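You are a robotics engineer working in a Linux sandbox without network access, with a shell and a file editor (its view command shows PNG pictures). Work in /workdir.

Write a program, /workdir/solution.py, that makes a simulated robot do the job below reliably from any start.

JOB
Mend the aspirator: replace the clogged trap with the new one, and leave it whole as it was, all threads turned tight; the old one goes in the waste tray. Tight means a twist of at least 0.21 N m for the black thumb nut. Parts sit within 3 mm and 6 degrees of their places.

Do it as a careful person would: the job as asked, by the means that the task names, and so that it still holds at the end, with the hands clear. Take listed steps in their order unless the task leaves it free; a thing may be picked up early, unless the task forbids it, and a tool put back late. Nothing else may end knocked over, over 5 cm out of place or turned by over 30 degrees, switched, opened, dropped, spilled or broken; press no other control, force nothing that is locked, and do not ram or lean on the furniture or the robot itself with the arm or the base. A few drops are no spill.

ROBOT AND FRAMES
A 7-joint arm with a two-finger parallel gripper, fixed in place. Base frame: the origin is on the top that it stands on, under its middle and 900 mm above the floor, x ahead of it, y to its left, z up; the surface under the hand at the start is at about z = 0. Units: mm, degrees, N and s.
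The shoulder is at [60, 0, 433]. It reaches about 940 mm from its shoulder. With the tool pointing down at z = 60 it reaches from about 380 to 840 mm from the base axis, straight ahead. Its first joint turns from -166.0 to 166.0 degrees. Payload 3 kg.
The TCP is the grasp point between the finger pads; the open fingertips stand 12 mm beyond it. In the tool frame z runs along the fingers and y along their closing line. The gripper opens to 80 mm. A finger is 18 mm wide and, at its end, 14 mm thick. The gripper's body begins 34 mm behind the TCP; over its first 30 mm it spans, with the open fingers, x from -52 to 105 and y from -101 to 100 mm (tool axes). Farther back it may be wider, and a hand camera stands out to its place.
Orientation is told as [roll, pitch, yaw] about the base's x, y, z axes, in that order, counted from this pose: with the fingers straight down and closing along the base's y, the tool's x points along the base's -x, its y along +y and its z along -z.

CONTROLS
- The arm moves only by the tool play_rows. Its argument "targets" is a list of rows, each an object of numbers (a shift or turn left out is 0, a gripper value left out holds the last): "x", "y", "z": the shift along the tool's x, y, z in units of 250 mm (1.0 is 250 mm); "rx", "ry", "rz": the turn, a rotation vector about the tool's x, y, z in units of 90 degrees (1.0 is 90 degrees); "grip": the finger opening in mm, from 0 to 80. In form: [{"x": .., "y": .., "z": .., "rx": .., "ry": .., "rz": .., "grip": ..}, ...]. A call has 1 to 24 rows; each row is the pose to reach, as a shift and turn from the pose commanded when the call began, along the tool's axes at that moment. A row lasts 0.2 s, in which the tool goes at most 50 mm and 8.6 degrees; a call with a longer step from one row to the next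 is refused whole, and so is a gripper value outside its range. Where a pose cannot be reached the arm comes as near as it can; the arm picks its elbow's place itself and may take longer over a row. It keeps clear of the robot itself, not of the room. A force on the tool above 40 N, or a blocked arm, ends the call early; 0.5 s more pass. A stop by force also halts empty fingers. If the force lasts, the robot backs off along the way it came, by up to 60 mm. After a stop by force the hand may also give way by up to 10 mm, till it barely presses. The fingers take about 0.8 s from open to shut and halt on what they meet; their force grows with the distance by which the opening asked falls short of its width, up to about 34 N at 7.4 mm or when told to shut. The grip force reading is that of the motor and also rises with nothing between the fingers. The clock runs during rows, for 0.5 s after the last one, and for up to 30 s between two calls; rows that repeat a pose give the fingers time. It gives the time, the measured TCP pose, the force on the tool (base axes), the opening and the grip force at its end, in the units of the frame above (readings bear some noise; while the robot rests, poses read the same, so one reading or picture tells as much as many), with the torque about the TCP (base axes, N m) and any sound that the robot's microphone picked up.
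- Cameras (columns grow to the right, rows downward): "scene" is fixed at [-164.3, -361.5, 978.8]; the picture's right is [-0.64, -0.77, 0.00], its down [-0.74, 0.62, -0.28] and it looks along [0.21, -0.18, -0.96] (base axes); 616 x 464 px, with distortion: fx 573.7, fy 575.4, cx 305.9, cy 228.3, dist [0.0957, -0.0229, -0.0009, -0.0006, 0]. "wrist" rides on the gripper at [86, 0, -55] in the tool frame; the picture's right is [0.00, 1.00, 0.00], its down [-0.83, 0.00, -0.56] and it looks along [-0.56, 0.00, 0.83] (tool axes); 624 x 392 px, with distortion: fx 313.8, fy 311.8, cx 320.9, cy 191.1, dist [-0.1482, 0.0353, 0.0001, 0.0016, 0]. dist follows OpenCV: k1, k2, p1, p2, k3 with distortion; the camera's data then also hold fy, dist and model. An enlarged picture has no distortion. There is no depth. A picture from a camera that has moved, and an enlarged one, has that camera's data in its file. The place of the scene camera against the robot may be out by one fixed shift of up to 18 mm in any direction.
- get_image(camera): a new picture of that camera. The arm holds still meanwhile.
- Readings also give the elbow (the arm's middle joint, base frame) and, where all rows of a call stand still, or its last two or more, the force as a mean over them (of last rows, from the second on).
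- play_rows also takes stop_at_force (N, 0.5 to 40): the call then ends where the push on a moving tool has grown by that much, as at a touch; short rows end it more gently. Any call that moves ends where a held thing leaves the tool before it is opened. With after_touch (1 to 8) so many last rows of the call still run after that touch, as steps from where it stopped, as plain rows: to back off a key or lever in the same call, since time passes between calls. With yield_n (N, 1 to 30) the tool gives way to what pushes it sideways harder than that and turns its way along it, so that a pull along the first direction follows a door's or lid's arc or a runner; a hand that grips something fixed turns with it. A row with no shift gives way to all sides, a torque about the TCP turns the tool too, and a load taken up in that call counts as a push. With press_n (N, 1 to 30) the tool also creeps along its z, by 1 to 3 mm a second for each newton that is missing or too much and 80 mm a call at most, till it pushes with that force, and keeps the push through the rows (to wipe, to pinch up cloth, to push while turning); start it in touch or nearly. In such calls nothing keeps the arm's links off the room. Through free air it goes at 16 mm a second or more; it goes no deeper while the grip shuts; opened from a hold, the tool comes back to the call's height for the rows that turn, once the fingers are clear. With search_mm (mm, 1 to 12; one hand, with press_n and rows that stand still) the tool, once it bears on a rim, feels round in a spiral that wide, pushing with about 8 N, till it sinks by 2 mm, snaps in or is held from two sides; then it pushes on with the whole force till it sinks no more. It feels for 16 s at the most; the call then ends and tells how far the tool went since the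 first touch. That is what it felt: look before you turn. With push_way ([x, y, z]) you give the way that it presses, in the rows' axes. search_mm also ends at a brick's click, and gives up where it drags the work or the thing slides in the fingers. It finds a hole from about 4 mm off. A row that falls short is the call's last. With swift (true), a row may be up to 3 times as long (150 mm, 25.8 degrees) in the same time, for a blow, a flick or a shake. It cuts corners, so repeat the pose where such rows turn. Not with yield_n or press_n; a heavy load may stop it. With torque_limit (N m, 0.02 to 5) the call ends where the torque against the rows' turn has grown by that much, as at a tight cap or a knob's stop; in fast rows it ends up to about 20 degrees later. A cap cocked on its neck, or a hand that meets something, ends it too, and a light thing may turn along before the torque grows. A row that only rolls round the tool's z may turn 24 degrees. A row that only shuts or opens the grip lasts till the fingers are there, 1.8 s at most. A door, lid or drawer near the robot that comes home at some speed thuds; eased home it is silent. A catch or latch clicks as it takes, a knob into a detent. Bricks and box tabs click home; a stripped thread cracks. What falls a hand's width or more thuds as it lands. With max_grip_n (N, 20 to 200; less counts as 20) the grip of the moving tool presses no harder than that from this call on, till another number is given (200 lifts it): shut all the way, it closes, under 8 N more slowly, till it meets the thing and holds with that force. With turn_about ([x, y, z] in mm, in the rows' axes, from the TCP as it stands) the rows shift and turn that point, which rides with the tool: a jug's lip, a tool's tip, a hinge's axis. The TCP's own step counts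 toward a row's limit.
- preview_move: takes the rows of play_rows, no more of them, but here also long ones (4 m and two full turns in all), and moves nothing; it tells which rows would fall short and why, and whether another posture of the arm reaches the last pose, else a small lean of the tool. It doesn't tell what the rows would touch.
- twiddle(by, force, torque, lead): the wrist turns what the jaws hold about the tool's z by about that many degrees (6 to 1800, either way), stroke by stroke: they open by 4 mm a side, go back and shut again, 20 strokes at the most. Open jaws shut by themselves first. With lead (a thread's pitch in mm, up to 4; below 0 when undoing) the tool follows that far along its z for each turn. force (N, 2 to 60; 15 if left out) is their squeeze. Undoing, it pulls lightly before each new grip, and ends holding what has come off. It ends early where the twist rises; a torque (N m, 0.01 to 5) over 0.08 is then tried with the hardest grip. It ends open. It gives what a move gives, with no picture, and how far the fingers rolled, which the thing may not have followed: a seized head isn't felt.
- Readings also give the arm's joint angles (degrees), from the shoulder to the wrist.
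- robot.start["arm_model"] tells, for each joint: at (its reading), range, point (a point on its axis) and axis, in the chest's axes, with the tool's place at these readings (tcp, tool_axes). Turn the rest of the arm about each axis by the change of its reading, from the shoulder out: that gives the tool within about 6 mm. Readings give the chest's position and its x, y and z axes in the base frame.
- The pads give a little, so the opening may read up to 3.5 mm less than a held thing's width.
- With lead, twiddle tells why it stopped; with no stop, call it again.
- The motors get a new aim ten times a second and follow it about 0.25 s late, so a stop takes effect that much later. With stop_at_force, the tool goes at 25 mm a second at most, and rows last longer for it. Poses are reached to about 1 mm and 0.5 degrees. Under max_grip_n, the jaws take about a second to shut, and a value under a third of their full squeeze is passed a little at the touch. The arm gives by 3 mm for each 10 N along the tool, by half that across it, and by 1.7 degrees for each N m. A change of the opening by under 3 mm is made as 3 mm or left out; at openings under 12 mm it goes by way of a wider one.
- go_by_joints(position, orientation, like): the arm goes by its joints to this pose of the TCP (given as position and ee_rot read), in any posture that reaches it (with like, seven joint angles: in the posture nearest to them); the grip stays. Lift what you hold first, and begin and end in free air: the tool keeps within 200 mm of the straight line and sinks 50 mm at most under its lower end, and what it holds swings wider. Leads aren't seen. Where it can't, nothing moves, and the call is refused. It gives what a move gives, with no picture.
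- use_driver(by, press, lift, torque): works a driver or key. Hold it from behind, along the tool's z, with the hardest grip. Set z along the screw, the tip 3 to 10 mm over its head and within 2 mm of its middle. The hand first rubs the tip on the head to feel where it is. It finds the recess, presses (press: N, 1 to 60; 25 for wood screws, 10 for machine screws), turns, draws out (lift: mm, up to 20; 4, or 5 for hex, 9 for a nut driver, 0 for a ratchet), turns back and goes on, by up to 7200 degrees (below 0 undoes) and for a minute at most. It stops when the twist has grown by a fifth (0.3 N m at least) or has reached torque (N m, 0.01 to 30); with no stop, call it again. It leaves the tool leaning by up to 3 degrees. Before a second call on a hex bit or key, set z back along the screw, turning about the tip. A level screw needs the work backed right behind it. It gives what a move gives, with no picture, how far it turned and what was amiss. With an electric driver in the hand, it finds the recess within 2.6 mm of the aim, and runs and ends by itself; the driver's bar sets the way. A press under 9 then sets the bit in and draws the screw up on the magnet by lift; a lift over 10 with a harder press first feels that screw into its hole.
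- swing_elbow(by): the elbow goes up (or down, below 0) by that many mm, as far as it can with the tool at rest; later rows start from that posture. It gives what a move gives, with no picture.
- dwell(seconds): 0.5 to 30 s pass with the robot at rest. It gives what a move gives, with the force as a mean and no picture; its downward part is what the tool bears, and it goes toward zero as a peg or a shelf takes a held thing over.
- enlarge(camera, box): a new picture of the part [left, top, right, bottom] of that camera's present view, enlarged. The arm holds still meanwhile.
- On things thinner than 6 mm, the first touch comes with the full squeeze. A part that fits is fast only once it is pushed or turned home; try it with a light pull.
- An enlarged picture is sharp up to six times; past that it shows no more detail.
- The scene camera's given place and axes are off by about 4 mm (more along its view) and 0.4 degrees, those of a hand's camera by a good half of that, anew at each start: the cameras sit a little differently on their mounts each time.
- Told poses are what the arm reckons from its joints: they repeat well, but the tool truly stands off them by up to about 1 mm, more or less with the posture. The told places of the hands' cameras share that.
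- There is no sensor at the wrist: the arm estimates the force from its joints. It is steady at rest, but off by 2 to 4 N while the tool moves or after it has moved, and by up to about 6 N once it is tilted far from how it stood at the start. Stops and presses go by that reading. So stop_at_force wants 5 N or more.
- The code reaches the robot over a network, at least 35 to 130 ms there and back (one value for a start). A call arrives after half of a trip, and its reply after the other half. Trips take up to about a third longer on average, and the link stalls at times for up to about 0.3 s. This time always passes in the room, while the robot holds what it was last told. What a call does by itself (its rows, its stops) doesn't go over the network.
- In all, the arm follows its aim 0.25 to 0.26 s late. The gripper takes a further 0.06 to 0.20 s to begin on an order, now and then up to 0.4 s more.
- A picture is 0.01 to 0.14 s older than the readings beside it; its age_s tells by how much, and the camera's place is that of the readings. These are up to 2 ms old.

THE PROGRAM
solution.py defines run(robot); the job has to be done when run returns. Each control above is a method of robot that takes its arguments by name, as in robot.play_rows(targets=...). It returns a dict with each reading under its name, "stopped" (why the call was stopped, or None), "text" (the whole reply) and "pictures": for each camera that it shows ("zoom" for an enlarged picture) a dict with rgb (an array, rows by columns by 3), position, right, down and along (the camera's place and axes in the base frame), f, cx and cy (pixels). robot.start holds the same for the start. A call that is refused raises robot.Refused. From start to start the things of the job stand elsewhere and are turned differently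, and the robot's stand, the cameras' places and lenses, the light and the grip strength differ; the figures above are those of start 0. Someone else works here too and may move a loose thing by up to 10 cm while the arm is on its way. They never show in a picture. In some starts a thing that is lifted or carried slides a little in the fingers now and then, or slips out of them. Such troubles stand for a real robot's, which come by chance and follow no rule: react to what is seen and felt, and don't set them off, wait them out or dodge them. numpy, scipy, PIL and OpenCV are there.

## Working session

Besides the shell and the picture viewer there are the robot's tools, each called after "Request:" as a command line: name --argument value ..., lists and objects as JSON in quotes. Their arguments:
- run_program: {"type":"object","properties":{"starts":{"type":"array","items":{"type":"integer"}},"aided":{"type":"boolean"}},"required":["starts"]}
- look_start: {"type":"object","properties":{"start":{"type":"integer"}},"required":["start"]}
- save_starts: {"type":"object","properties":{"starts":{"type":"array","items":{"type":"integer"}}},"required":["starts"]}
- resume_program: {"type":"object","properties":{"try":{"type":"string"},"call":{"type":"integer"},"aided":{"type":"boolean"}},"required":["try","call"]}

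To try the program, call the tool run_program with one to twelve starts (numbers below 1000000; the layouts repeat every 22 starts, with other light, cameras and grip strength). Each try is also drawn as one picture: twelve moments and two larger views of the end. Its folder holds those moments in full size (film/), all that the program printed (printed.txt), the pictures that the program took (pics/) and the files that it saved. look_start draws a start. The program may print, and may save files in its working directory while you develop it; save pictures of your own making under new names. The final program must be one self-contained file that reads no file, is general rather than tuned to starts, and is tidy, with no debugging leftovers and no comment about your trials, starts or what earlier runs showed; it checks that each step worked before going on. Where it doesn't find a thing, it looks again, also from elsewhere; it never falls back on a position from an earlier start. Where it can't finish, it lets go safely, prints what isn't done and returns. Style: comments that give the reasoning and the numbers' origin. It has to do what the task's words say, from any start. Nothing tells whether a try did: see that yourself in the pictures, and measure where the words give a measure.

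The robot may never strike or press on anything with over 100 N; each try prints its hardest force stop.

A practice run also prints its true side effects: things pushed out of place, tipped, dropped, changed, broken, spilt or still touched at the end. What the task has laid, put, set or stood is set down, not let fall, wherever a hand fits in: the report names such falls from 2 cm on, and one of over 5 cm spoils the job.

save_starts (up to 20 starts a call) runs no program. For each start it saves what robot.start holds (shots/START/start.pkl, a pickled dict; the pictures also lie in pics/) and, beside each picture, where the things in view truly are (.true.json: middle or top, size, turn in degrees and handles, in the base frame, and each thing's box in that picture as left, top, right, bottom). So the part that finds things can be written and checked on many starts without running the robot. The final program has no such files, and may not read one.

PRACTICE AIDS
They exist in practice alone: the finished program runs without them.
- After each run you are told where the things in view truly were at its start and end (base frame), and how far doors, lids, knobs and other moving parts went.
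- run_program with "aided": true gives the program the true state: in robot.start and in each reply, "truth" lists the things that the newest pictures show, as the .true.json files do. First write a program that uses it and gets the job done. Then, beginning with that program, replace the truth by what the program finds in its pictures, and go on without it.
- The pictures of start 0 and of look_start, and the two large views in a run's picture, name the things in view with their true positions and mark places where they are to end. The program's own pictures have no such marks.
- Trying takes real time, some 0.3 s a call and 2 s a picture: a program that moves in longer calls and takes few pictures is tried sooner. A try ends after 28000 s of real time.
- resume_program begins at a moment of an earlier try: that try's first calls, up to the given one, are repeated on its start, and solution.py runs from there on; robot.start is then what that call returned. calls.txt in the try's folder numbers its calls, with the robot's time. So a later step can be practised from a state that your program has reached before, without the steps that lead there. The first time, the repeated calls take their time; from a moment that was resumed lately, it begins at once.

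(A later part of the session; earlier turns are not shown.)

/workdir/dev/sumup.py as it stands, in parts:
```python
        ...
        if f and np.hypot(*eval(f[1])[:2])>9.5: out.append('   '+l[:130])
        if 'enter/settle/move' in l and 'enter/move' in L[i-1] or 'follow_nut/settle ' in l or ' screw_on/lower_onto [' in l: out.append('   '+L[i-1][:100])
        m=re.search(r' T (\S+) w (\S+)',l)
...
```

Request:
run_program --starts '[79,80,81,82,83,84,85,86,87,88,89,90]'

```text
start 79: the program ran to its end; ended at 1065 s after 692 calls; force stops 0; side effects: none; picture: runs/029_start79/film.png
truly, at the start (base frame, mm): new trap middle [488.0, 383.0, 40.0], turned 30.0 degrees; blue baffle middle [359.0, 404.0, 107.0], turned -123.0 degrees; clear dome middle [359.0, 404.0, 117.0], turned -123.0 degrees; clamp bar middle [359.0, 404.0, 136.0], turned -123.0 degrees; black thumb nut middle [388.0, 449.0, 149.0], turned -123.0 degrees; black thumb nut middle [329.0, 358.0, 149.0], turned -123.0 degrees; suction waste top [278.0, 188.0, 12.0], turned -123.0 degrees; aspirator middle [365.0, 400.0, 81.0], turned -123.0 degrees; aspirator board middle [359.0, 404.0, 4.0], turned -123.0 degrees; leaflet middle [614.0, 240.0, 133.0], turned -114.0 degrees
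truly, at the end (base frame, mm): blue baffle middle [359.0, 404.0, 107.0], turned -123.0 degrees; clear dome middle [359.0, 403.0, 117.0], turned -64.0 degrees; clamp bar middle [359.0, 404.0, 136.0], turned -123.0 degrees; black thumb nut middle [388.0, 449.0, 149.0], turned 63.0 degrees; black thumb nut middle [329.0, 358.0, 149.0], turned 121.0 degrees; clogged trap middle [315.0, 183.0, 44.0], turned -144.0 degrees; suction waste top [278.0, 188.0, 12.0], turned -123.0 degrees; waste tray middle [278.0, 188.0, 22.0], turned -123.0 degrees; aspirator middle [365.0, 400.0, 81.0], turned -123.0 degrees; aspirator board middle [359.0, 404.0, 4.0], turned -123.0 degrees; leaflet middle [614.0, 240.0, 133.0], turned -114.0 degrees; folded scrub top middle [309.0, -134.0, 29.0], turned -122.0 degrees; folded scrub top middle [316.0, -134.0, 9.0], turned -124.0 degrees
Trying again to fit the dome: the dome has moved
sim 1065.3 real 2058 cpu 74

start 80: the program ran to its end; ended at 984 s after 633 calls; force stops 0; side effects: none; picture: runs/029_start80/film.png
truly, at the start (base frame, mm): new trap middle [340.0, -179.0, 40.0], turned -117.0 degrees; blue baffle middle [358.0, -410.0, 107.0], turned -58.0 degrees; clear dome middle [358.0, -410.0, 117.0], turned -58.0 degrees; clamp bar middle [359.0, -409.0, 136.0], turned -58.0 degrees; black thumb nut middle [330.0, -364.0, 149.0], turned -58.0 degrees; black thumb nut middle [387.0, -456.0, 149.0], turned -58.0 degrees; suction waste top [519.0, -575.0, 12.0], turned -58.0 degrees
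truly, at the end (base frame, mm): blue baffle middle [358.0, -411.0, 107.0], turned -58.0 degrees; clear dome middle [359.0, -410.0, 117.0], turned -59.0 degrees; clamp bar middle [359.0, -409.0, 136.0], turned -58.0 degrees; black thumb nut middle [330.0, -363.0, 149.0], turned 119.0 degrees; black thumb nut middle [387.0, -455.0, 149.0], turned 78.0 degrees; clogged trap middle [520.0, -575.0, 44.0], turned -51.0 degrees; suction waste top [519.0, -575.0, 12.0], turned -58.0 degrees; waste tray middle [519.0, -575.0, 22.0], turned -58.0 degrees; aspirator middle [365.0, -406.0, 81.0], turned -58.0 degrees; aspirator board middle [358.0, -409.0, 4.0], turned -58.0 degrees; leaflet middle [615.0, -233.0, 133.0], turned -62.0 degrees; folded scrub top middle [824.0, -685.0, 29.0], turned -57.0 degrees; folded scrub top middle [826.0, -678.0, 9.0], turned -60.0 degrees
sim 983.9 real 1898 cpu 60

start 81: the program ran to its end; ended at 1699 s after 1002 calls; force stops 0; side effects: none; picture: runs/029_start81/film.png
truly, at the start (base frame, mm): new trap middle [241.0, -233.0, 40.0], turned -59.0 degrees; blue baffle middle [187.0, -486.0, 107.0], turned -77.0 degrees; clear dome middle [187.0, -486.0, 117.0], turned -77.0 degrees; clamp bar middle [187.0, -486.0, 136.0], turned -77.0 degrees; black thumb nut middle [174.0, -434.0, 149.0], turned -77.0 degrees; black thumb nut middle [199.0, -539.0, 149.0], turned -77.0 degrees; suction waste top [287.0, -694.0, 12.0], turned -77.0 degrees; aspirator middle [194.0, -485.0, 81.0], turned -77.0 degrees; aspirator board middle [187.0, -486.0, 4.0], turned -77.0 degrees
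truly, at the end (base frame, mm): blue baffle middle [187.0, -487.0, 107.0], turned -71.0 degrees; clear dome middle [187.0, -486.0, 117.0], turned -78.0 degrees; clamp bar middle [186.0, -487.0, 136.0], turned -77.0 degrees; black thumb nut middle [174.0, -434.0, 149.0], turned -72.0 degrees; black thumb nut middle [199.0, -539.0, 149.0], turned -116.0 degrees; clogged trap middle [288.0, -694.0, 44.0], turned -72.0 degrees; suction waste top [288.0, -693.0, 12.0], turned -77.0 degrees; waste tray middle [288.0, -693.0, 22.0], turned -77.0 degrees; aspirator middle [194.0, -485.0, 81.0], turned -77.0 degrees; leaflet middle [471.0, -481.0, 133.0], turned -77.0 degrees; aspirator board middle [187.0, -486.0, 4.0], turned -77.0 degrees; folded scrub top middle [542.0, -894.0, 29.0], turned -75.0 degrees; folded scrub top middle [546.0, -888.0, 9.0], turned -78.0 degrees
Trying again to screw on the thumb nut: the nut does not go down
Trying again to screw on the thumb nut: the nut does not go down
Trying again to screw on the thumb nut: the nut does not go down
sim 1698.5 real 3574 cpu 71

start 82: the program ran to its end; ended at 1042 s after 640 calls; force stops 0; side effects: none; picture: runs/029_start82/film.png
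truly, at the start (base frame, mm): new trap middle [182.0, -270.0, 40.0], turned -36.0 degrees; blue baffle middle [59.0, -453.0, 107.0], turned -94.0 degrees; clear dome middle [59.0, -453.0, 117.0], turned -94.0 degrees; clamp bar middle [59.0, -453.0, 136.0], turned -94.0 degrees; black thumb nut middle [63.0, -399.0, 149.0], turned -94.0 degrees; black thumb nut middle [55.0, -507.0, 149.0], turned -94.0 degrees; suction waste top [93.0, -681.0, 12.0], turned -94.0 degrees; leaflet middle [374.0, -461.0, 133.0], turned -95.0 degrees; aspirator middle [66.0, -453.0, 81.0], turned -94.0 degrees
truly, at the end (base frame, mm): blue baffle middle [59.0, -453.0, 107.0], turned -94.0 degrees; clear dome middle [59.0, -453.0, 117.0], turned -94.0 degrees; clamp bar middle [59.0, -453.0, 136.0], turned -94.0 degrees; black thumb nut middle [63.0, -399.0, 149.0], turned -8.0 degrees; black thumb nut middle [55.0, -506.0, 149.0], turned 38.0 degrees; clogged trap middle [93.0, -680.0, 44.0], turned -87.0 degrees; suction waste top [93.0, -681.0, 12.0], turned -94.0 degrees; waste tray middle [93.0, -681.0, 22.0], turned -94.0 degrees; aspirator middle [66.0, -453.0, 81.0], turned -94.0 degrees; aspirator board middle [59.0, -453.0, 4.0], turned -94.0 degrees; leaflet middle [374.0, -461.0, 133.0], turned -95.0 degrees; folded scrub top middle [276.0, -947.0, 29.0], turned -93.0 degrees; folded scrub top middle [282.0, -944.0, 9.0], turned -95.0 degrees
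sim 1042.0 real 2080 cpu 58

start 83: the program ran to its end; ended at 972 s after 606 calls; force stops 0; side effects: none; picture: runs/029_start83/film.png
truly, at the start (base frame, mm): new trap middle [286.0, -353.0, 40.0], turned 93.0 degrees; blue baffle middle [211.0, -511.0, 107.0], turned -76.0 degrees; clear dome middle [211.0, -511.0, 117.0], turned -76.0 degrees; clamp bar middle [211.0, -511.0, 136.0], turned -76.0 degrees; black thumb nut middle [199.0, -458.0, 149.0], turned -76.0 degrees; black thumb nut middle [224.0, -563.0, 149.0], turned -76.0 degrees; suction waste top [313.0, -718.0, 12.0], turned -76.0 degrees; leaflet middle [488.0, -440.0, 133.0], turned -70.0 degrees; aspirator middle [219.0, -509.0, 81.0], turned -76.0 degrees
truly, at the end (base frame, mm): blue baffle middle [212.0, -511.0, 107.0], turned -86.0 degrees; clear dome middle [211.0, -512.0, 117.0], turned -77.0 degrees; clamp bar middle [212.0, -511.0, 136.0], turned -77.0 degrees; black thumb nut middle [199.0, -458.0, 149.0], turned 77.0 degrees; black thumb nut middle [224.0, -563.0, 149.0], turned 81.0 degrees; clogged trap middle [301.0, -705.0, 44.0], turned -63.0 degrees; suction waste top [313.0, -718.0, 12.0], turned -76.0 degrees; waste tray middle [313.0, -718.0, 22.0], turned -76.0 degrees; aspirator middle [219.0, -509.0, 81.0], turned -77.0 degrees; aspirator board middle [211.0, -511.0, 4.0], turned -76.0 degrees; leaflet middle [488.0, -440.0, 133.0], turned -70.0 degrees; folded scrub top middle [568.0, -917.0, 29.0], turned -75.0 degrees; folded scrub top middle [572.0, -911.0, 9.0], turned -78.0 degrees
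sim 972.1 real 1915 cpu 62

start 84: the program ran to its end; ended at 1105 s after 693 calls; force stops 1, the hardest at 40 N; side effects: none; picture: runs/029_start84/film.png
truly, at the start (base frame, mm): new trap middle [172.0, -334.0, 40.0], turned -10.0 degrees; blue baffle middle [78.0, -521.0, 107.0], turned -90.0 degrees; clear dome middle [78.0, -521.0, 117.0], turned -90.0 degrees; clamp bar middle [78.0, -521.0, 136.0], turned -90.0 degrees; black thumb nut middle [77.0, -467.0, 149.0], turned -90.0 degrees; black thumb nut middle [78.0, -575.0, 149.0], turned -90.0 degrees; suction waste top [129.0, -746.0, 12.0], turned -90.0 degrees; leaflet middle [379.0, -521.0, 133.0], turned -81.0 degrees; rumpled scrub top middle [293.0, -38.0, 44.0], its own corners (two of the hem, then the upper outer ends) [[301.0, -132.0, 3.0], [273.0, -28.0, 2.0], [422.0, -118.0, 12.0], [233.0, -107.0, 1.0]], the middle of its top edge [324.0, 73.0, 5.0], 12% lying open; aspirator middle [85.0, -521.0, 81.0], turned -90.0 degrees
truly, at the end (base frame, mm): blue baffle middle [78.0, -522.0, 107.0], turned 162.0 degrees; clear dome middle [78.0, -521.0, 117.0], turned -90.0 degrees; clamp bar middle [78.0, -521.0, 136.0], turned -90.0 degrees; black thumb nut middle [78.0, -467.0, 149.0], turned 3.0 degrees; black thumb nut middle [78.0, -575.0, 149.0], turned 21.0 degrees; clogged trap middle [125.0, -738.0, 44.0], turned -85.0 degrees; suction waste top [129.0, -746.0, 12.0], turned -90.0 degrees; waste tray middle [129.0, -746.0, 22.0], turned -90.0 degrees; aspirator middle [86.0, -521.0, 81.0], turned -90.0 degrees; aspirator board middle [78.0, -521.0, 4.0], turned -90.0 degrees; leaflet middle [379.0, -521.0, 133.0], turned -81.0 degrees; folded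 scrub top middle [332.0, -998.0, 29.0], turned -88.0 degrees; folded scrub top middle [337.0, -994.0, 9.0], turned -91.0 degrees
Trying again to fit the baffle: the baffle has moved
sim 1104.9 real 2148 cpu 63

start 85: the program ran to its end; ended at 1008 s after 629 calls; force stops 0; side effects: none; picture: runs/029_start85/film.png
truly, at the start (base frame, mm): new trap middle [614.0, 193.0, 40.0], turned 163.0 degrees; blue baffle middle [489.0, 261.0, 107.0], turned -144.0 degrees; clear dome middle [489.0, 261.0, 117.0], turned -144.0 degrees; clamp bar middle [489.0, 261.0, 136.0], turned -144.0 degrees; black thumb nut middle [533.0, 293.0, 149.0], turned -144.0 degrees; black thumb nut middle [445.0, 229.0, 149.0], turned -144.0 degrees; suction waste top [337.0, 88.0, 12.0], turned -144.0 degrees; leaflet middle [674.0, 23.0, 133.0], turned -144.0 degrees; waste tray middle [337.0, 88.0, 22.0], turned -144.0 degrees
truly, at the end (base frame, mm): blue baffle middle [489.0, 261.0, 107.0], turned -144.0 degrees; clear dome middle [490.0, 261.0, 117.0], turned -144.0 degrees; clamp bar middle [490.0, 261.0, 136.0], turned -144.0 degrees; black thumb nut middle [533.0, 293.0, 149.0], turned 47.0 degrees; black thumb nut middle [445.0, 229.0, 149.0], turned -62.0 degrees; clogged trap middle [369.0, 72.0, 44.0], turned -167.0 degrees; suction waste top [337.0, 88.0, 12.0], turned -144.0 degrees; waste tray middle [337.0, 88.0, 22.0], turned -144.0 degrees; aspirator middle [493.0, 255.0, 81.0], turned -144.0 degrees; aspirator board middle [489.0, 261.0, 4.0], turned -144.0 degrees; leaflet middle [674.0, 23.0, 133.0], turned -144.0 degrees; folded scrub top middle [251.0, -224.0, 29.0], turned -143.0 degrees; folded scrub top middle [257.0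, -226.0, 9.0], turned -145.0 degrees
sim 1007.7 real 1934 cpu 64

start 86: the program ran to its end; ended at 1070 s after 658 calls; force stops 0; side effects: none; picture: runs/029_start86/film.png
truly, at the start (base frame, mm): new trap middle [534.0, 491.0, 40.0], turned -135.0 degrees; blue baffle middle [364.0, 407.0, 107.0], turned -124.0 degrees; clear dome middle [364.0, 407.0, 117.0], turned -124.0 degrees; clamp bar middle [364.0, 407.0, 136.0], turned -124.0 degrees; black thumb nut middle [394.0, 452.0, 149.0], turned -124.0 degrees; black thumb nut middle [334.0, 362.0, 149.0], turned -124.0 degrees; suction waste top [281.0, 192.0, 12.0], turned -124.0 degrees; aspirator middle [370.0, 403.0, 81.0], turned -124.0 degrees; aspirator board middle [364.0, 407.0, 4.0], turned -124.0 degrees
truly, at the end (base frame, mm): blue baffle middle [364.0, 408.0, 107.0], turned -124.0 degrees; clear dome middle [364.0, 407.0, 117.0], turned -124.0 degrees; clamp bar middle [364.0, 407.0, 136.0], turned -124.0 degrees; black thumb nut middle [394.0, 452.0, 149.0], turned 73.0 degrees; black thumb nut middle [334.0, 362.0, 149.0], turned 13.0 degrees; clogged trap middle [316.0, 188.0, 44.0], turned -144.0 degrees; suction waste top [281.0, 192.0, 12.0], turned -124.0 degrees; waste tray middle [281.0, 192.0, 22.0], turned -124.0 degrees; aspirator middle [370.0, 403.0, 81.0], turned -124.0 degrees; aspirator board middle [364.0, 407.0, 4.0], turned -124.0 degrees; leaflet middle [627.0, 259.0, 133.0], turned -125.0 degrees; folded scrub top middle [309.0, -131.0, 29.0], turned -122.0 degrees; folded scrub top middle [316.0, -130.0, 9.0], turned -125.0 degrees
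Trying again to fit the new trap: the new trap has moved
sim 1070.0 real 2085 cpu 65

start 87: the program ran to its end; ended at 1157 s after 747 calls; force stops 0; side effects: none; picture: runs/029_start87/film.png
truly, at the start (base frame, mm): new trap middle [554.0, 215.0, 40.0], turned 129.0 degrees; blue baffle middle [460.0, 296.0, 107.0], turned -139.0 degrees; clear dome middle [460.0, 296.0, 117.0], turned -139.0 degrees; clamp bar middle [461.0, 296.0, 136.0], turned -139.0 degrees; black thumb nut middle [501.0, 332.0, 149.0], turned -139.0 degrees; black thumb nut middle [420.0, 261.0, 149.0], turned -139.0 degrees; suction waste top [324.0, 111.0, 12.0], turned -139.0 degrees
truly, at the end (base frame, mm): blue baffle middle [460.0, 297.0, 107.0], turned -139.0 degrees; clear dome middle [460.0, 297.0, 117.0], turned -38.0 degrees; clamp bar middle [461.0, 296.0, 136.0], turned -139.0 degrees; black thumb nut middle [501.0, 332.0, 149.0], turned 45.0 degrees; black thumb nut middle [420.0, 261.0, 149.0], turned -81.0 degrees; clogged trap middle [357.0, 97.0, 44.0], turned -162.0 degrees; suction waste top [324.0, 111.0, 12.0], turned -139.0 degrees; waste tray middle [324.0, 111.0, 22.0], turned -139.0 degrees; aspirator middle [466.0, 291.0, 81.0], turned -139.0 degrees; leaflet middle [654.0, 84.0, 133.0], turned -131.0 degrees; aspirator board middle [461.0, 296.0, 4.0], turned -139.0 degrees; folded scrub top middle [265.0, -208.0, 29.0], turned -138.0 degrees; folded scrub top middle [272.0, -209.0, 9.0], turned -140.0 degrees
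Trying again to fit the dome: the dome has moved
Trying again to fit the dome: it slipped out of the fingers
Trying again to fit the dome: it slipped out of the fingers
sim 1157.0 real 2229 cpu 68

start 88: the program ran to its end; ended at 934 s after 611 calls; force stops 0; side effects: none; picture: runs/029_start88/film.png
truly, at the start (base frame, mm): new trap middle [154.0, -316.0, 40.0], turned 73.0 degrees; blue baffle middle [23.0, -532.0, 107.0], turned -97.0 degrees; clear dome middle [23.0, -532.0, 117.0], turned -97.0 degrees; clamp bar middle [23.0, -532.0, 136.0], turned -97.0 degrees; black thumb nut middle [30.0, -479.0, 149.0], turned -97.0 degrees; black thumb nut middle [16.0, -586.0, 149.0], turned -97.0 degrees; suction waste top [44.0, -762.0, 12.0], turned -97.0 degrees; aspirator middle [30.0, -533.0, 81.0], turned -97.0 degrees; aspirator board middle [23.0, -532.0, 4.0], turned -97.0 degrees; leaflet middle [346.0, -613.0, 133.0], turned -111.0 degrees
truly, at the end (base frame, mm): blue baffle middle [23.0, -533.0, 107.0], turned -97.0 degrees; clear dome middle [23.0, -532.0, 117.0], turned -97.0 degrees; clamp bar middle [23.0, -533.0, 136.0], turned -97.0 degrees; black thumb nut middle [30.0, -479.0, 149.0], turned 80.0 degrees; black thumb nut middle [16.0, -586.0, 149.0], turned 36.0 degrees; clogged trap middle [39.0, -745.0, 44.0], turned -92.0 degrees; suction waste top [44.0, -762.0, 12.0], turned -97.0 degrees; waste tray middle [44.0, -762.0, 22.0], turned -97.0 degrees; aspirator middle [30.0, -533.0, 81.0], turned -97.0 degrees; aspirator board middle [23.0, -532.0, 4.0], turned -97.0 degrees; leaflet middle [346.0, -613.0, 133.0], turned -111.0 degrees; folded scrub top middle [212.0, -1038.0, 29.0], turned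 -96.0 degrees; folded scrub top middle [218.0, -1035.0, 9.0], turned -99.0 degrees
sim 933.6 real 1784 cpu 63

start 89: the program ran to its end; ended at 1046 s after 658 calls; force stops 0; side effects: none; picture: runs/029_start89/film.png
truly, at the start (base frame, mm): new trap middle [691.0, 254.0, 40.0], turned 174.0 degrees; blue baffle middle [488.0, 255.0, 107.0], turned -144.0 degrees; clear dome middle [488.0, 255.0, 117.0], turned -144.0 degrees; clamp bar middle [488.0, 255.0, 136.0], turned -144.0 degrees; black thumb nut middle [531.0, 287.0, 149.0], turned -144.0 degrees; black thumb nut middle [444.0, 224.0, 149.0], turned -144.0 degrees; suction waste top [334.0, 83.0, 12.0], turned -144.0 degrees; leaflet middle [618.0, -15.0, 133.0], turned -152.0 degrees; waste tray middle [334.0, 83.0, 22.0], turned -144.0 degrees; aspirator middle [492.0, 249.0, 81.0], turned -144.0 degrees
truly, at the end (base frame, mm): blue baffle middle [489.0, 255.0, 107.0], turned -145.0 degrees; clear dome middle [489.0, 255.0, 117.0], turned -145.0 degrees; clamp bar middle [488.0, 255.0, 136.0], turned -145.0 degrees; black thumb nut middle [531.0, 287.0, 149.0], turned 44.0 degrees; black thumb nut middle [444.0, 224.0, 149.0], turned -22.0 degrees; clogged trap middle [366.0, 66.0, 44.0], turned -173.0 degrees; suction waste top [334.0, 83.0, 12.0], turned -144.0 degrees; waste tray middle [334.0, 83.0, 22.0], turned -144.0 degrees; leaflet middle [618.0, -15.0, 133.0], turned -152.0 degrees; aspirator middle [492.0, 249.0, 81.0], turned -144.0 degrees; aspirator board middle [488.0, 255.0, 4.0], turned -144.0 degrees; folded scrub top middle [247.0, -229.0, 29.0], turned -143.0 degrees; folded scrub top middle [254.0, -231.0, 9.0], turned -146.0 degrees
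Trying again to fit the baffle: the baffle has moved
sim 1046.0 real 2049 cpu 66

start 90: the program ran to its end; ended at 1023 s after 642 calls; force stops 0; side effects: none; picture: runs/029_start90/film.png
truly, at the start (base frame, mm): new trap middle [668.0, 316.0, 40.0], turned 45.0 degrees; blue baffle middle [464.0, 278.0, 107.0], turned -140.0 degrees; clear dome middle [464.0, 278.0, 117.0], turned -140.0 degrees; clamp bar middle [465.0, 278.0, 136.0], turned -140.0 degrees; black thumb nut middle [506.0, 313.0, 149.0], turned -140.0 degrees; black thumb nut middle [423.0, 243.0, 149.0], turned -140.0 degrees; suction waste top [325.0, 95.0, 12.0], turned -140.0 degrees; aspirator middle [469.0, 273.0, 81.0], turned -140.0 degrees; aspirator board middle [464.0, 278.0, 4.0], turned -140.0 degrees
truly, at the end (base frame, mm): blue baffle middle [465.0, 278.0, 107.0], turned -140.0 degrees; clear dome middle [464.0, 278.0, 117.0], turned -140.0 degrees; clamp bar middle [465.0, 278.0, 136.0], turned -140.0 degrees; black thumb nut middle [506.0, 313.0, 149.0], turned 49.0 degrees; black thumb nut middle [423.0, 243.0, 149.0], turned -16.0 degrees; clogged trap middle [358.0, 80.0, 44.0], turned -165.0 degrees; suction waste top [325.0, 95.0, 12.0], turned -140.0 degrees; waste tray middle [325.0, 95.0, 22.0], turned -140.0 degrees; aspirator middle [469.0, 272.0, 81.0], turned -140.0 degrees; leaflet middle [629.0, -13.0, 133.0], turned -139.0 degrees; aspirator board middle [464.0, 278.0, 4.0], turned -140.0 degrees; folded scrub top middle [263.0, -223.0, 29.0], turned -138.0 degrees; folded scrub top middle [270.0, -224.0, 9.0], turned -141.0 degrees
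sim 1023.3 real 2078 cpu 64
```

```bash
cd /workdir && python3 dev/sumup.py 029 | cut -c1-220
```

```text
029_start79 tight 16:0.41/0.49 26:0.40/0.64 2:0.35/0.41
   fit (75, 'take/see', 'DOME') q0.04 at [-217.0, 52.0, 8.0] d [5.21, 4.95, -0.08] tilt 0.0
   fit (76, 'take/locate/see', 'DOME') q0.05 at [-211.0, 42.0, 8.0] d [-6.11, 4.9, -0.05] tilt 0.0
029_start80 tight 28:0.49/0.55 21:0.50/0.53 6:0.36/0.55
029_start81 tight 4:0.25/0.50 4:0.12/0.39 4:0.16/0.55
   fit (75, 'fit_in/lower_onto/hold_straight/measure_hold', 'BAR') q0.82 at [-162.0, -109.0, 25.0] d [0.1, -0.03, 2.91] tilt 0.3
   fit (76, 'fit_in/lower_onto/enter/measure_hold', 'BAR') q0.71 at [-0.0, 1.0, 165.0] d [0.12, -0.16, 2.99] tilt 0.5
029_start82 tight 36:0.60/0.62 22:0.61/0.65 6:0.31/0.53
029_start83 tight 16:0.61/0.68 17:0.51/0.59 2:0.40/0.53
029_start84 tight 36:0.12/0.34 9:0.49/0.52 27:0.60/0.70 2:0.52/0.59
   402.0 park/set_down/move [-140.2, 0.5, 36.1] [-0.1, -0.1, -120.0] F [1.5, -0.1, -1.4] T -0.02 w 25.1 q [4, 148] -86  stopped in row 4: the force on the tool passed its limit at 40 N (the readings are from after the st
   fit (61, 'fit_in/lower_onto/enter/measure_hold', 'TRAP') q0.89 at [-0.0, 1.0, 108.0] d [-0.0, 0.43, 4.81] tilt 0.1
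   fit (64, 'take/see', 'BAFFLE') q0.08 at [-138.0, -5.0, 8.0] d [-5.61, -2.25, -0.01] tilt 0.0
   fit (65, 'take/locate/see', 'BAFFLE') q0.06 at [-128.0, 2.0, 8.0] d [2.08, -12.56, 0.04] tilt 0.0
029_start85 tight 20:0.58/0.76 25:0.40/0.59 5:0.16/0.60
029_start86 tight 19:0.35/0.56 24:0.15/0.41 12:0.20/0.38
   fit (59, 'take/see', 'TRAP') q0.04 at [-166.0, 92.0, 8.0] d [-1.38, 3.02, -0.04] tilt 0.0
   fit (60, 'take/locate/see', 'TRAP') q0.05 at [-166.0, 90.0, 8.0] d [-2.87, 4.93, -0.01] tilt 0.0
029_start87 tight 36:0.16/0.29 10:0.53/0.57 26:0.54/0.65 2:0.49/0.58
   605.3 fit_in/lower_onto/enter/go/travel/move [-132.6, 50.6, 200.3] [-0.6, -0.3, -1.2] F [0.5, 0.5, -0.3] T -0.08 w 11.2 q [6, 107] 26  stopped in row 6: the held thing left the tool; the commanded pose is now the meas
   657.7 fit_in/lower_onto/enter/go/travel/rise/move [-167.8, 59.7, 149.3] [0.1, 0.5, -29.8] F [1.0, 0.2, -0.3] T -0.12 w 0.0 q [-6, 96] 38  stopped in row 3: the held thing left the tool; the commanded pose is now the m
   fit (27, 'park/set_down/measure_hold', 'NUT') q0.89 at [-170.0, -0.0, 34.0] d [0.0, -0.05, 2.39] tilt 0.1
   fit (69, 'take/see', 'DOME') q0.04 at [-209.0, 52.0, 8.0] d [0.21, -2.04, 0.02] tilt 0.0
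   fit (70, 'take/locate/see', 'DOME') q0.05 at [-208.0, 38.0, 8.0] d [-9.99, 7.63, -0.13] tilt 0.0
   fit (75, 'take/locate/see_fallen/fit_fallen', 'DOME') q0.3 at [-161.0, 56.0, 8.0] d [25.45, 15.06, 0.0] tilt 0.0
   fit (80, 'take/locate/see_fallen/fit_fallen', 'DOME') q0.93 at [-176.0, 55.0, 8.0] d [2.71, 9.0, 0.0] tilt 0.0
029_start88 tight 13:0.45/0.50 21:0.49/0.56 6:0.36/0.58
029_start89 tight 29:0.49/0.54 26:0.54/0.69 6:0.26/0.59
   fit (63, 'take/locate/see', 'BAFFLE') q0.94 at [-257.0, -28.0, 8.0] d [12.41, -6.19, 0.49] tilt 0.0
   fit (64, 'take/see', 'BAFFLE') q0.18 at [-258.0, -21.0, 8.0] d [5.4, -4.27, -0.06] tilt 0.0
   fit (65, 'take/locate/see', 'BAFFLE') q0.81 at [-263.0, -13.0, 9.0] d [13.98, -8.03, 0.11] tilt 0.0
029_start90 tight 21:0.41/0.53 25:0.31/0.42 6:0.31/0.57
```

```bash
cd /workdir && grep -n "screw_on" runs/029_start81/trace.txt | grep -v "settle\|follow_nut/move\|screw_on/roll" | cut -c1-175 | sed 's#screw_on/##' | head -75
```

```text
428:  fit 80 lower_onto/hold_straight/measure_hold NUT q 0.80 board [-170.21, -50.08, 28.48] d [0.0, -0.23, -0.08] tilt 0.3 hand [0.22, -0.23, 14.82]
429:  fit 80 lower_onto/hold_straight/measure_hold NUT q 0.80 board [-170.22, -50.13, 28.46] d [-0.01, -0.19, -0.06] tilt 0.1 hand [0.21, -0.19, 14.84]
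430:687.9 lower_onto/enter/go/travel/rise/move [-170.2, -50.7, 194.1] [-0.1, -0.7, 103.4] F [1.2, 0.2, -0.5] T -0.26 w 28.3 q [0, 167] -83   
431:689.3 lower_onto/enter/go/travel/move [-53.8, -0.8, 193.7] [0.2, -0.5, 100.9] F [1.2, 0.2, 0.0] T -0.04 w 28.3 q [2, 146] -77   
432:690.4 lower_onto/enter/go/travel/move [-53.5, -0.6, 181.9] [0.2, -0.4, 100.9] F [-0.1, 1.2, 0.0] T -0.12 w 28.3 q [2, 146] -77   
433:  fit 81 lower_onto/enter/measure_hold NUT q 0.78 board [-53.4, -0.4, 166.96] d [0.0, -0.03, 0.12] tilt 0.4 hand [0.22, -0.26, 14.94]
434:  fit 81 lower_onto/enter/measure_hold NUT q 0.79 board [-53.45, -0.57, 167.0] d [-0.05, 0.14, 0.08] tilt 0.6 hand [0.17, -0.09, 14.9]
439:699.2 lower_onto/enter/move [-53.9, -0.2, 164.3] [-0.1, 0.0, 100.9] F [0.5, 1.2, 1.1] T -0.06 w 28.2 q [2, 146] -77  stopped in row 5: the force on the tool chang
440:700.0 rise/move [-53.9, -0.2, 164.3] [-0.1, 0.0, 100.9] F [1.0, 0.0, -2.3] T -0.06 w 28.2 q [2, 146] -77   
441:703.0 stroke/roll [-53.7, -0.0, 164.1] [-0.1, 0.3, -160.5] F [1.5, 0.4, -3.0] T -0.13 w 27.4 q [-43, 143] -24   
443:  fit 82 follow_nut/see_in_stack NUT q 0.83 board [-53.83, -0.13, 148.52] d [0.17, -0.13, 0.73] tilt 0.0 hand [0.37, -0.6, 16.08]
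445:711.0 stroke/roll [-53.9, -0.5, 162.9] [-0.1, 0.1, -161.4] F [1.6, -1.3, 0.0] T -0.16 w 28.3 q [-44, 143] -23   
447:  fit 83 follow_nut/see_in_stack NUT q 0.82 board [-53.71, -0.19, 147.63] d [0.29, -0.19, 0.02] tilt 0.0 hand [-0.02, 0.63, 15.97]
449:719.9 stroke/roll [-54.0, -0.2, 161.8] [-0.1, 0.2, -161.3] F [1.5, -0.1, -0.4] T -0.16 w 29.2 q [-44, 143] -23   
451:  fit 84 follow_nut/see_in_stack NUT q 0.79 board [-53.59, -0.15, 146.7] d [0.41, -0.15, -0.02] tilt 0.0 hand [0.37, 0.26, 15.8]
453:729.4 stroke/roll [-53.9, -0.0, 160.5] [-0.1, 0.4, -161.0] F [0.3, 0.7, -1.5] T -0.18 w 29.5 q [-44, 142] -23   
455:  fit 85 follow_nut/see_in_stack NUT q 0.79 board [-53.76, -0.32, 145.73] d [0.24, -0.32, -0.06] tilt 0.0 hand [0.35, 0.26, 15.57]
457:738.9 stroke/roll [-53.9, -0.1, 159.8] [0.0, 0.2, -161.2] F [2.2, -0.4, -0.3] T -0.12 w 29.1 q [-44, 142] -23   
459:  fit 86 follow_nut/see_in_stack NUT q 0.70 board [-53.6, -0.3, 144.82] d [0.4, -0.3, 0.01] tilt 0.0 hand [0.16, 0.3, 15.58]
461:748.3 stroke/roll [-53.8, -0.2, 158.5] [-0.1, 0.4, -161.0] F [1.5, 0.1, -4.5] T -0.21 w 27.4 q [-45, 142] -22   
463:  fit 87 follow_nut/see_in_stack NUT q 0.77 board [-53.97, -0.11, 144.09] d [0.03, -0.11, 0.18] tilt 0.0 hand [0.01, 0.2, 15.51]
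465:758.2 stroke/roll [-54.1, -0.1, 158.0] [0.0, 0.2, -161.3] F [1.6, 0.0, -2.4] T -0.21 w 28.3 q [-45, 142] -21   
467:  fit 88 follow_nut/see_in_stack NUT q 0.77 board [-53.77, -0.22, 143.21] d [0.23, -0.22, 0.03] tilt 0.0 hand [0.4, 0.59, 15.79]
469:767.6 stroke/roll [-53.9, -0.3, 157.3] [-0.2, 0.4, -161.1] F [0.9, -0.5, -3.2] T -0.08 w 29.1 q [-46, 142] -21   
471:  fit 89 follow_nut/see_in_stack NUT q 0.75 board [-53.51, -0.18, 142.43] d [0.49, -0.18, 0.13] tilt 0.0 hand [0.7, 0.26, 15.26]
473:777.2 stroke/roll [-54.0, -0.4, 155.9] [0.0, 0.3, -161.4] F [-0.3, 0.2, -3.3] T -0.11 w 29.4 q [-46, 142] -21   
475:  fit 90 follow_nut/see_in_stack NUT q 0.74 board [-53.52, -0.22, 141.51] d [0.48, -0.22, -0.01] tilt 0.0 hand [0.51, 0.52, 15.59]
477:783.7 rise/move [-54.5, 0.5, 195.9] [0.0, -0.3, 100.7] F [0.6, 2.3, -0.5] T -0.18 w 40.4 q [1, 147] -76   
493:  fit 93 lower_onto/hold_straight/measure_hold NUT q 0.80 board [160.21, -89.96, 28.53] d [0.0, 0.64, -0.08] tilt 0.1 hand [0.08, 0.64, 14.67]
494:  fit 93 lower_onto/hold_straight/measure_hold NUT q 0.81 board [160.56, -90.06, 28.75] d [0.35, 0.74, -0.29] tilt 0.4 hand [0.43, 0.74, 14.45]
495:810.5 lower_onto/enter/go/travel/rise/move [159.9, -89.5, 193.6] [0.0, -0.3, 103.3] F [0.6, 1.0, 0.0] T -0.16 w 27.1 q [0, 99] -83   
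496:812.1 lower_onto/enter/go/travel/move [53.8, 0.4, 194.0] [-0.1, -0.3, 100.6] F [0.5, 0.1, 0.7] T -0.3 w 27.1 q [0, 125] -76   
497:813.2 lower_onto/enter/go/travel/move [53.4, 1.2, 181.9] [-0.1, -0.3, 100.6] F [1.8, 1.5, -0.4] T -0.27 w 27.1 q [0, 125] -76   
498:  fit 94 lower_onto/enter/measure_hold NUT q 0.86 board [53.42, 0.99, 167.19] d [-0.0, -0.42, 0.04] tilt 0.1 hand [0.08, 0.22, 14.71]
499:  fit 94 lower_onto/enter/measure_hold NUT q 0.87 board [53.85, 0.96, 167.42] d [0.43, -0.4, -0.19] tilt 0.2 hand [0.51, 0.23, 14.48]
505:822.9 lower_onto/enter/move [54.0, -0.1, 163.5] [0.0, -0.2, 100.5] F [1.2, 1.5, 0.6] T 0.01 w 27.1 q [0, 125] -76  stopped in row 5: the force on the tool changed
506:823.7 rise/move [54.0, -0.1, 163.5] [0.0, -0.2, 100.5] F [1.5, 0.4, -2.0] T 0.02 w 27.1 q [0, 125] -76   
507:826.8 stroke/roll [54.2, -0.4, 162.9] [0.0, 0.1, -161.2] F [2.3, 1.4, -3.3] T -0.12 w 27.4 q [-46, 121] -27   
509:  fit 95 follow_nut/see_in_stack NUT q 0.81 board [54.01, 0.09, 148.24] d [0.01, 0.09, 0.45] tilt 0.0 hand [-0.32, -0.55, 16.76]
511:836.0 stroke/roll [54.1, 0.3, 162.4] [0.0, 0.0, -161.3] F [1.0, -0.9, -2.5] T -0.09 w 28.3 q [-45, 121] -27   
513:  fit 96 follow_nut/see_in_stack NUT q 0.79 board [53.96, -0.02, 147.44] d [-0.04, -0.02, 0.11] tilt 0.0 hand [-0.57, -0.28, 15.46]
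515:845.5 stroke/roll [54.1, 0.0, 161.0] [-0.1, 0.2, -161.4] F [1.3, -0.1, -2.2] T -0.18 w 29.2 q [-45, 121] -28   
517:  fit 97 follow_nut/see_in_stack NUT q 0.79 board [54.37, -0.11, 146.66] d [0.37, -0.11, 0.13] tilt 0.0 hand [0.08, 0.28, 15.64]
519:854.3 stroke/roll [53.9, 0.2, 160.4] [-0.1, 0.2, -161.9] F [2.8, 4.3, 0.7] T -0.13 w 29.5 q [-46, 121] -27   
521:  fit 98 follow_nut/see_in_stack NUT q 0.75 board [54.07, -0.14, 145.43] d [0.07, -0.14, -0.32] tilt 0.0 hand [0.19, -0.18, 16.37]
523:862.6 stroke/roll [54.1, 0.0, 159.5] [0.0, 0.1, -161.6] F [2.7, 4.0, 0.2] T 0.03 w 28.8 q [-46, 121] -27   
525:  fit 99 follow_nut/see_in_stack NUT q 0.78 board [54.34, -0.18, 144.7] d [0.34, -0.18, 0.18] tilt 0.0 hand [0.11, -0.74, 15.99]
527:870.4 stroke/roll [54.0, 0.2, 158.8] [-0.2, 0.2, -161.7] F [3.0, 3.8, 1.0] T -0.33 w 27.4 q [-46, 121] -27   
529:  fit 100 follow_nut/see_in_stack NUT q 0.83 board [54.52, -0.06, 143.99] d [0.52, -0.06, 0.2] tilt 0.0 hand [0.76, -0.26, 16.0]
531:878.7 stroke/roll [54.0, -0.4, 157.9] [-0.2, 0.1, -161.5] F [1.1, 2.1, 0.6] T -0.12 w 28.2 q [-46, 121] -27   
533:  fit 101 follow_nut/see_in_stack NUT q 0.85 board [54.42, -0.17, 142.96] d [0.42, -0.17, -0.12] tilt 0.0 hand [-0.3, 0.48, 15.94]
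535:887.6 stroke/roll [53.9, 0.2, 156.8] [-0.1, 0.1, -161.7] F [1.8, 4.8, 0.1] T -0.12 w 29.1 q [-47, 121] -26   
537:  fit 102 follow_nut/see_in_stack NUT q 0.80 board [54.52, -0.07, 142.22] d [0.52, -0.07, 0.17] tilt 0.0 hand [0.16, 0.7, 15.59]
539:895.9 stroke/roll [54.0, 0.1, 157.4] [0.0, 0.2, -130.1] F [2.5, 3.4, 0.0] T 0.0 w 29.2 q [-42, 121] -31   
541:  fit 103 follow_nut/see_in_stack NUT q 0.77 board [54.59, -0.34, 141.81] d [0.59, -0.34, 0.39] tilt 0.0 hand [-0.3, 0.42, 15.29]
543:903.1 stroke/roll [53.9, -0.3, 157.5] [0.3, 0.1, -12.4] F [-0.1, -0.1, 1.7] T -0.14 w 29.4 q [-22, 123] -51   
545:  fit 104 follow_nut/see_in_stack NUT q 0.73 board [54.36, -0.31, 141.7] d [0.36, -0.31, 0.28] tilt 0.0 hand [0.5, -0.17, 14.8]
547:909.0 stroke/roll [54.2, -0.3, 157.0] [0.2, 0.1, 19.8] F [0.4, 2.1, 0.0] T -0.2 w 29.2 q [-15, 124] -58   
549:  fit 105 follow_nut/see_in_stack NUT q 0.75 board [54.43, -0.21, 141.87] d [0.43, -0.21, 0.45] tilt 0.0 hand [0.34, -0.02, 14.53]
551:915.5 stroke/roll [54.5, 0.3, 157.5] [0.0, 0.1, -29.2] F [2.0, 1.3, 0.3] T -0.35 w 28.9 q [-25, 123] -47   
553:  fit 106 follow_nut/see_in_stack NUT q 0.78 board [54.52, -0.27, 141.57] d [0.52, -0.27, 0.15] tilt 0.0 hand [0.51, 0.45, 15.33]
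555:921.5 stroke/roll [54.1, -0.3, 156.9] [-0.1, -0.2, 56.4] F [1.0, -0.1, -0.3] T -0.22 w 28.5 q [-9, 124] -65   
557:  fit 107 follow_nut/see_in_stack NUT q 0.78 board [54.57, -0.18, 141.84] d [0.57, -0.18, 0.42] tilt 0.0 hand [0.48, 0.41, 14.76]
559:927.3 stroke/roll [54.5, 0.1, 157.2] [0.1, 0.1, -21.2] F [-0.6, 1.2, 1.4] T -0.26 w 29.5 q [-24, 123] -49   
561:  fit 108 follow_nut/see_in_stack NUT q 0.79 board [54.27, -0.41, 141.84] d [0.27, -0.41, 0.42] tilt 0.0 hand [0.26, -0.34, 15.16]
563:933.7 stroke/roll [54.4, -0.2, 157.5] [0.2, -0.1, -20.7] F [2.3, 3.3, 2.5] T 0.03 w 29.4 q [-23, 123] -49   
565:  fit 109 follow_nut/see_in_stack NUT q 0.79 board [54.34, -0.54, 141.87] d [0.34, -0.54, 0.45] tilt 0.0 hand [0.15, 0.45, 14.93]
567:940.2 stroke/roll [54.1, -0.8, 157.5] [0.2, 0.2, -30.6] F [-2.2, 3.9, 1.9] T -0.21 w 28.9 q [-25, 123] -48   
569:  fit 110 follow_nut/see_in_stack NUT q 0.81 board [54.4, -0.5, 141.56] d [0.4, -0.5, 0.14] tilt 0.0 hand [0.29, 0.96, 15.95]
631:  fit 121 lower_onto/hold_straight/measure_hold NUT q 0.83 board [53.5, -0.45, 165.93] d [-0.0, 0.16, 0.15] tilt 0.1 hand [-0.44, 0.16, 14.57]
632:  fit 121 lower_onto/hold_straight/measure_hold NUT q 0.81 board [53.53, -0.5, 166.01] d [0.03, 0.21, 0.07] tilt 0.4 hand [-0.41, 0.21, 14.49]
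633:1046.6 lower_onto/enter/go/travel/move [53.9, -0.1, 181.7] [0.1, -0.2, 100.3] F [1.7, 0.8, -1.6] T -0.2 w 27.1 q [40, 123] -117   
634:  fit 122 lower_onto/enter/measure_hold NUT q 0.83 board [53.46, -0.02, 166.41] d [0.0, -0.21, 0.73] tilt 0.1 hand [-0.44, -0.05, 15.29]
635:  fit 122 lower_onto/enter/measure_hold NUT q 0.82 board [53.57, -0.07, 166.56] d [0.11, -0.16, 0.58] tilt 0.4 hand [-0.32, -0.0, 15.14]
639:1053.6 lower_onto/enter/move [54.6, -0.4, 163.9] [0.1, -0.2, 100.3] F [1.5, 1.8, 1.2] T -0.15 w 27.1 q [38, 122] -115  stopped in row 5: the force on the tool cha
```

```bash
cd /workdir && grep -n -B7 -A3 "passed its limit" runs/029_start84/trace.txt | cut -c1-200; grep -n "^ *[0-9]*.*40[0-3]\.[0-9]" runs/029_start84/calls.txt | cut -c1-400 | head; cat dev/tw.py; grep -l "passed its limit" runs/*/trace.txt
```

```text
233-  fit 51 park/glance/scan TRAP q 0.45 board [-187.59, 95.05, 8.0] d [-1.39, -0.53, 0.0] tilt 0.0 hand [89.5, 58.42, 199.19]
234-  fit 51 park/glance/scan TRAP q 0.08 board [-162.89, 59.0, 8.0] d [-0.7, 0.42, 0.0] tilt 0.0 hand [49.93, 39.88, 199.33]
235-  fit 51 park/glance/scan TRAP q 0.11 board [-82.16, 101.77, 8.0] d [-1.97, -2.81, 0.0] tilt 0.0 hand [2.05, 117.68, 199.49]
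236-398.0 park/set_down/go/travel/move [-139.9, 0.3, 65.7] [0.0, -0.1, -120.0] F [1.2, 0.7, 0.3] T -0.02 w 25.1 q [2, 151] -83   
237-  fit 52 park/set_down/measure_hold BAFFLE q 0.70 board [-139.79, 0.45, 37.11] d [-0.0, -0.16, -0.4] tilt 0.0 hand [0.07, 0.22, 28.59]
238-  fit 52 park/set_down/measure_hold BAFFLE q 0.79 board [-140.07, 0.58, 37.86] d [0.31, -0.2, -1.16] tilt 0.6 hand [0.38, 0.19, 27.84]
239-400.5 park/set_down/move [-140.1, 0.4, 41.6] [-0.1, -0.1, -120.0] F [1.1, 1.6, -0.4] T 0.12 w 25.1 q [4, 148] -86   
240:402.0 park/set_down/move [-140.2, 0.5, 36.1] [-0.1, -0.1, -120.0] F [1.5, -0.1, -1.4] T -0.02 w 25.1 q [4, 148] -86  stopped in row 4: the force on the tool passed its limit at 40 N (the readings 
241-403.0 park/set_down/let_go/grip [-140.2, 0.5, 36.0] [-0.1, -0.1, -120.0] F [1.7, -0.4, -0.5] T 0.02 w 42.9 q [4, 148] -86   
242-404.9 park/set_down/let_go/rise/move [-140.7, 0.2, 111.4] [0.0, -0.1, -120.0] F [2.0, 1.7, -2.1] T -0.16 w 42.9 q [-4, 154] -76   
243-405.9 dispose/take/locate/go/travel/rise/move [-140.9, 0.2, 190.9] [-0.1, -0.1, -120.0] F [0.6, -0.2, -1.5] T -0.11 w 42.9 q [-25, 159] -60   
219:219 400.5 s play_rows
220:220 402.0 s play_rows
221:221 403.0 s play_rows
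import re,sys,glob,numpy as np
import cv2
rows=[]
for r in sys.argv[1:]:
    L=open(f'runs/{r}/trace.txt').read().split('\n'); im=np.full((150,1000,3),255,np.uint8); x=5; zs=[]
    Y=lambda t:int(120-t*130)
    for t in (0,0.21,0.5): cv2.line(im,(0,Y(t)),(1500,Y(t)),(200,200,200),1)
    for l in L:
        if 'tighten/follow_nut/see' in l: z=eval(re.search(r'board (\[.*?\])',l)[1]); cv2.putText(im,'%+d:%.1f'%(np.sign(z[0]),z[2]-141),(x-25,146 if len(zs)%2 else 12),0,0.4,(0,0,0),1); zs.append(z)
        m=re.search(r' T (\S+) w (\S+)',l)
        if m and 'tighten/twist' in l:
            w=float(m[2]); t=float(m[1])
            cv2.circle(im,(x,Y(t)),2,(255,0,0) if w>35 else (0,0,255),-1)
            if w<35: cv2.circle(im,(x,int(60-(w-27)*15)),1,(0,160,0),-1)
            x+=5
        elif m and l.split()[1].endswith('tighten/grip') and float(m[2])>35: cv2.line(im,(x,0),(x,150),(0,0,0),1); x+=30
    cv2.putText(im,r,(880,20),0,0.5,(0,0,0),1); rows.append(im)
cv2.imwrite('dev/t.png',np.vstack(rows))
runs/011_start4/trace.txt
runs/014_start26/trace.txt
runs/015_start45/trace.txt
runs/029_start84/trace.txt
```

```bash
cd /workdir && for s in 86 81; do grep "tighten/" runs/029_start$s/trace.txt | grep "twist\|tighten/grip" | sed -E 's/.*(twist|grip).* T (\S+) w (\S+).*/\1 \2 \3/' | awk '{ if ($1=="grip") printf "\nGRIP %s: ",$3; else printf "%s/%s ",$2,$3}'; echo; done
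```

```text
-0.13/40.3 0.04/40.3 -0.07/40.3 -0.16/40.3 -0.03/40.3 -0.07/40.3 -0.04/40.3 
GRIP 27.8: -0.06/27.4 0.05/27.4 -0.15/27.4 0.01/27.4 -0.06/27.4 -0.11/27.4 -0.07/27.4 -0.02/27.4 -0.02/27.4 -0.03/27.4 0.02/27.4 -0.06/27.4 0.1/27.4 0.18/27.4 0.16/27.4 0.24/27.4 0.5/27.4 0.22/27.5 0.17/28.5 
GRIP 40.5: -0.13/40.5 0.02/40.5 -0.05/40.5 -0.11/40.5 -0.04/40.5 -0.13/40.5 -0.09/40.5 
GRIP 28.0: 0.26/28.0 0.09/28.0 -0.06/28.0 -0.04/28.0 0.16/28.0 0.33/28.0 0.08/28.0 0.04/28.0 0.13/28.0 0.15/28.0 0.34/28.0 0.24/28.0 0.29/28.0 0.14/28.0 0.21/28.0 0.23/28.3 -0.01/29.0 0.16/29.4 0.14/29.4 0.12/29.1 -0.02/28.6 -0.3/27.5 0.3/27.5 0.24/28.5 
GRIP 40.3: 0.02/40.3 0.03/40.3 0.0/40.3 -0.09/40.3 -0.13/40.3 -0.06/40.3 0.02/40.3 
GRIP 29.1: -0.06/28.6 -0.22/27.8 0.15/27.5 0.06/28.5 0.25/29.1 0.13/29.4 0.08/29.4 -0.14/29.1 -0.2/28.3 -0.07/27.4 0.34/28.0 0.22/28.6 
GRIP 39.7: 
-0.13/40.4 -0.23/40.4 -0.25/40.4 -0.22/40.4 -0.29/40.4 -0.14/40.4 -0.09/40.4 
GRIP 29.2: -0.27/28.8 -0.38/27.8 0.21/27.4 0.3/28.2 
GRIP 40.0: -0.13/40.0 -0.2/40.0 -0.13/40.0 -0.17/40.0 -0.15/40.0 -0.11/40.0 -0.06/40.0 
GRIP 29.2: 0.02/28.9 -0.36/28.1 0.05/27.4 0.25/28.1 
GRIP 40.0: -0.3/40.0 -0.27/40.0 -0.27/40.0 -0.17/40.0 -0.19/40.0 -0.11/40.0 -0.09/40.0 
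GRIP 29.2: -0.1/28.8 -0.52/27.9 0.07/27.3 0.37/28.1 
GRIP 40.0: 
```

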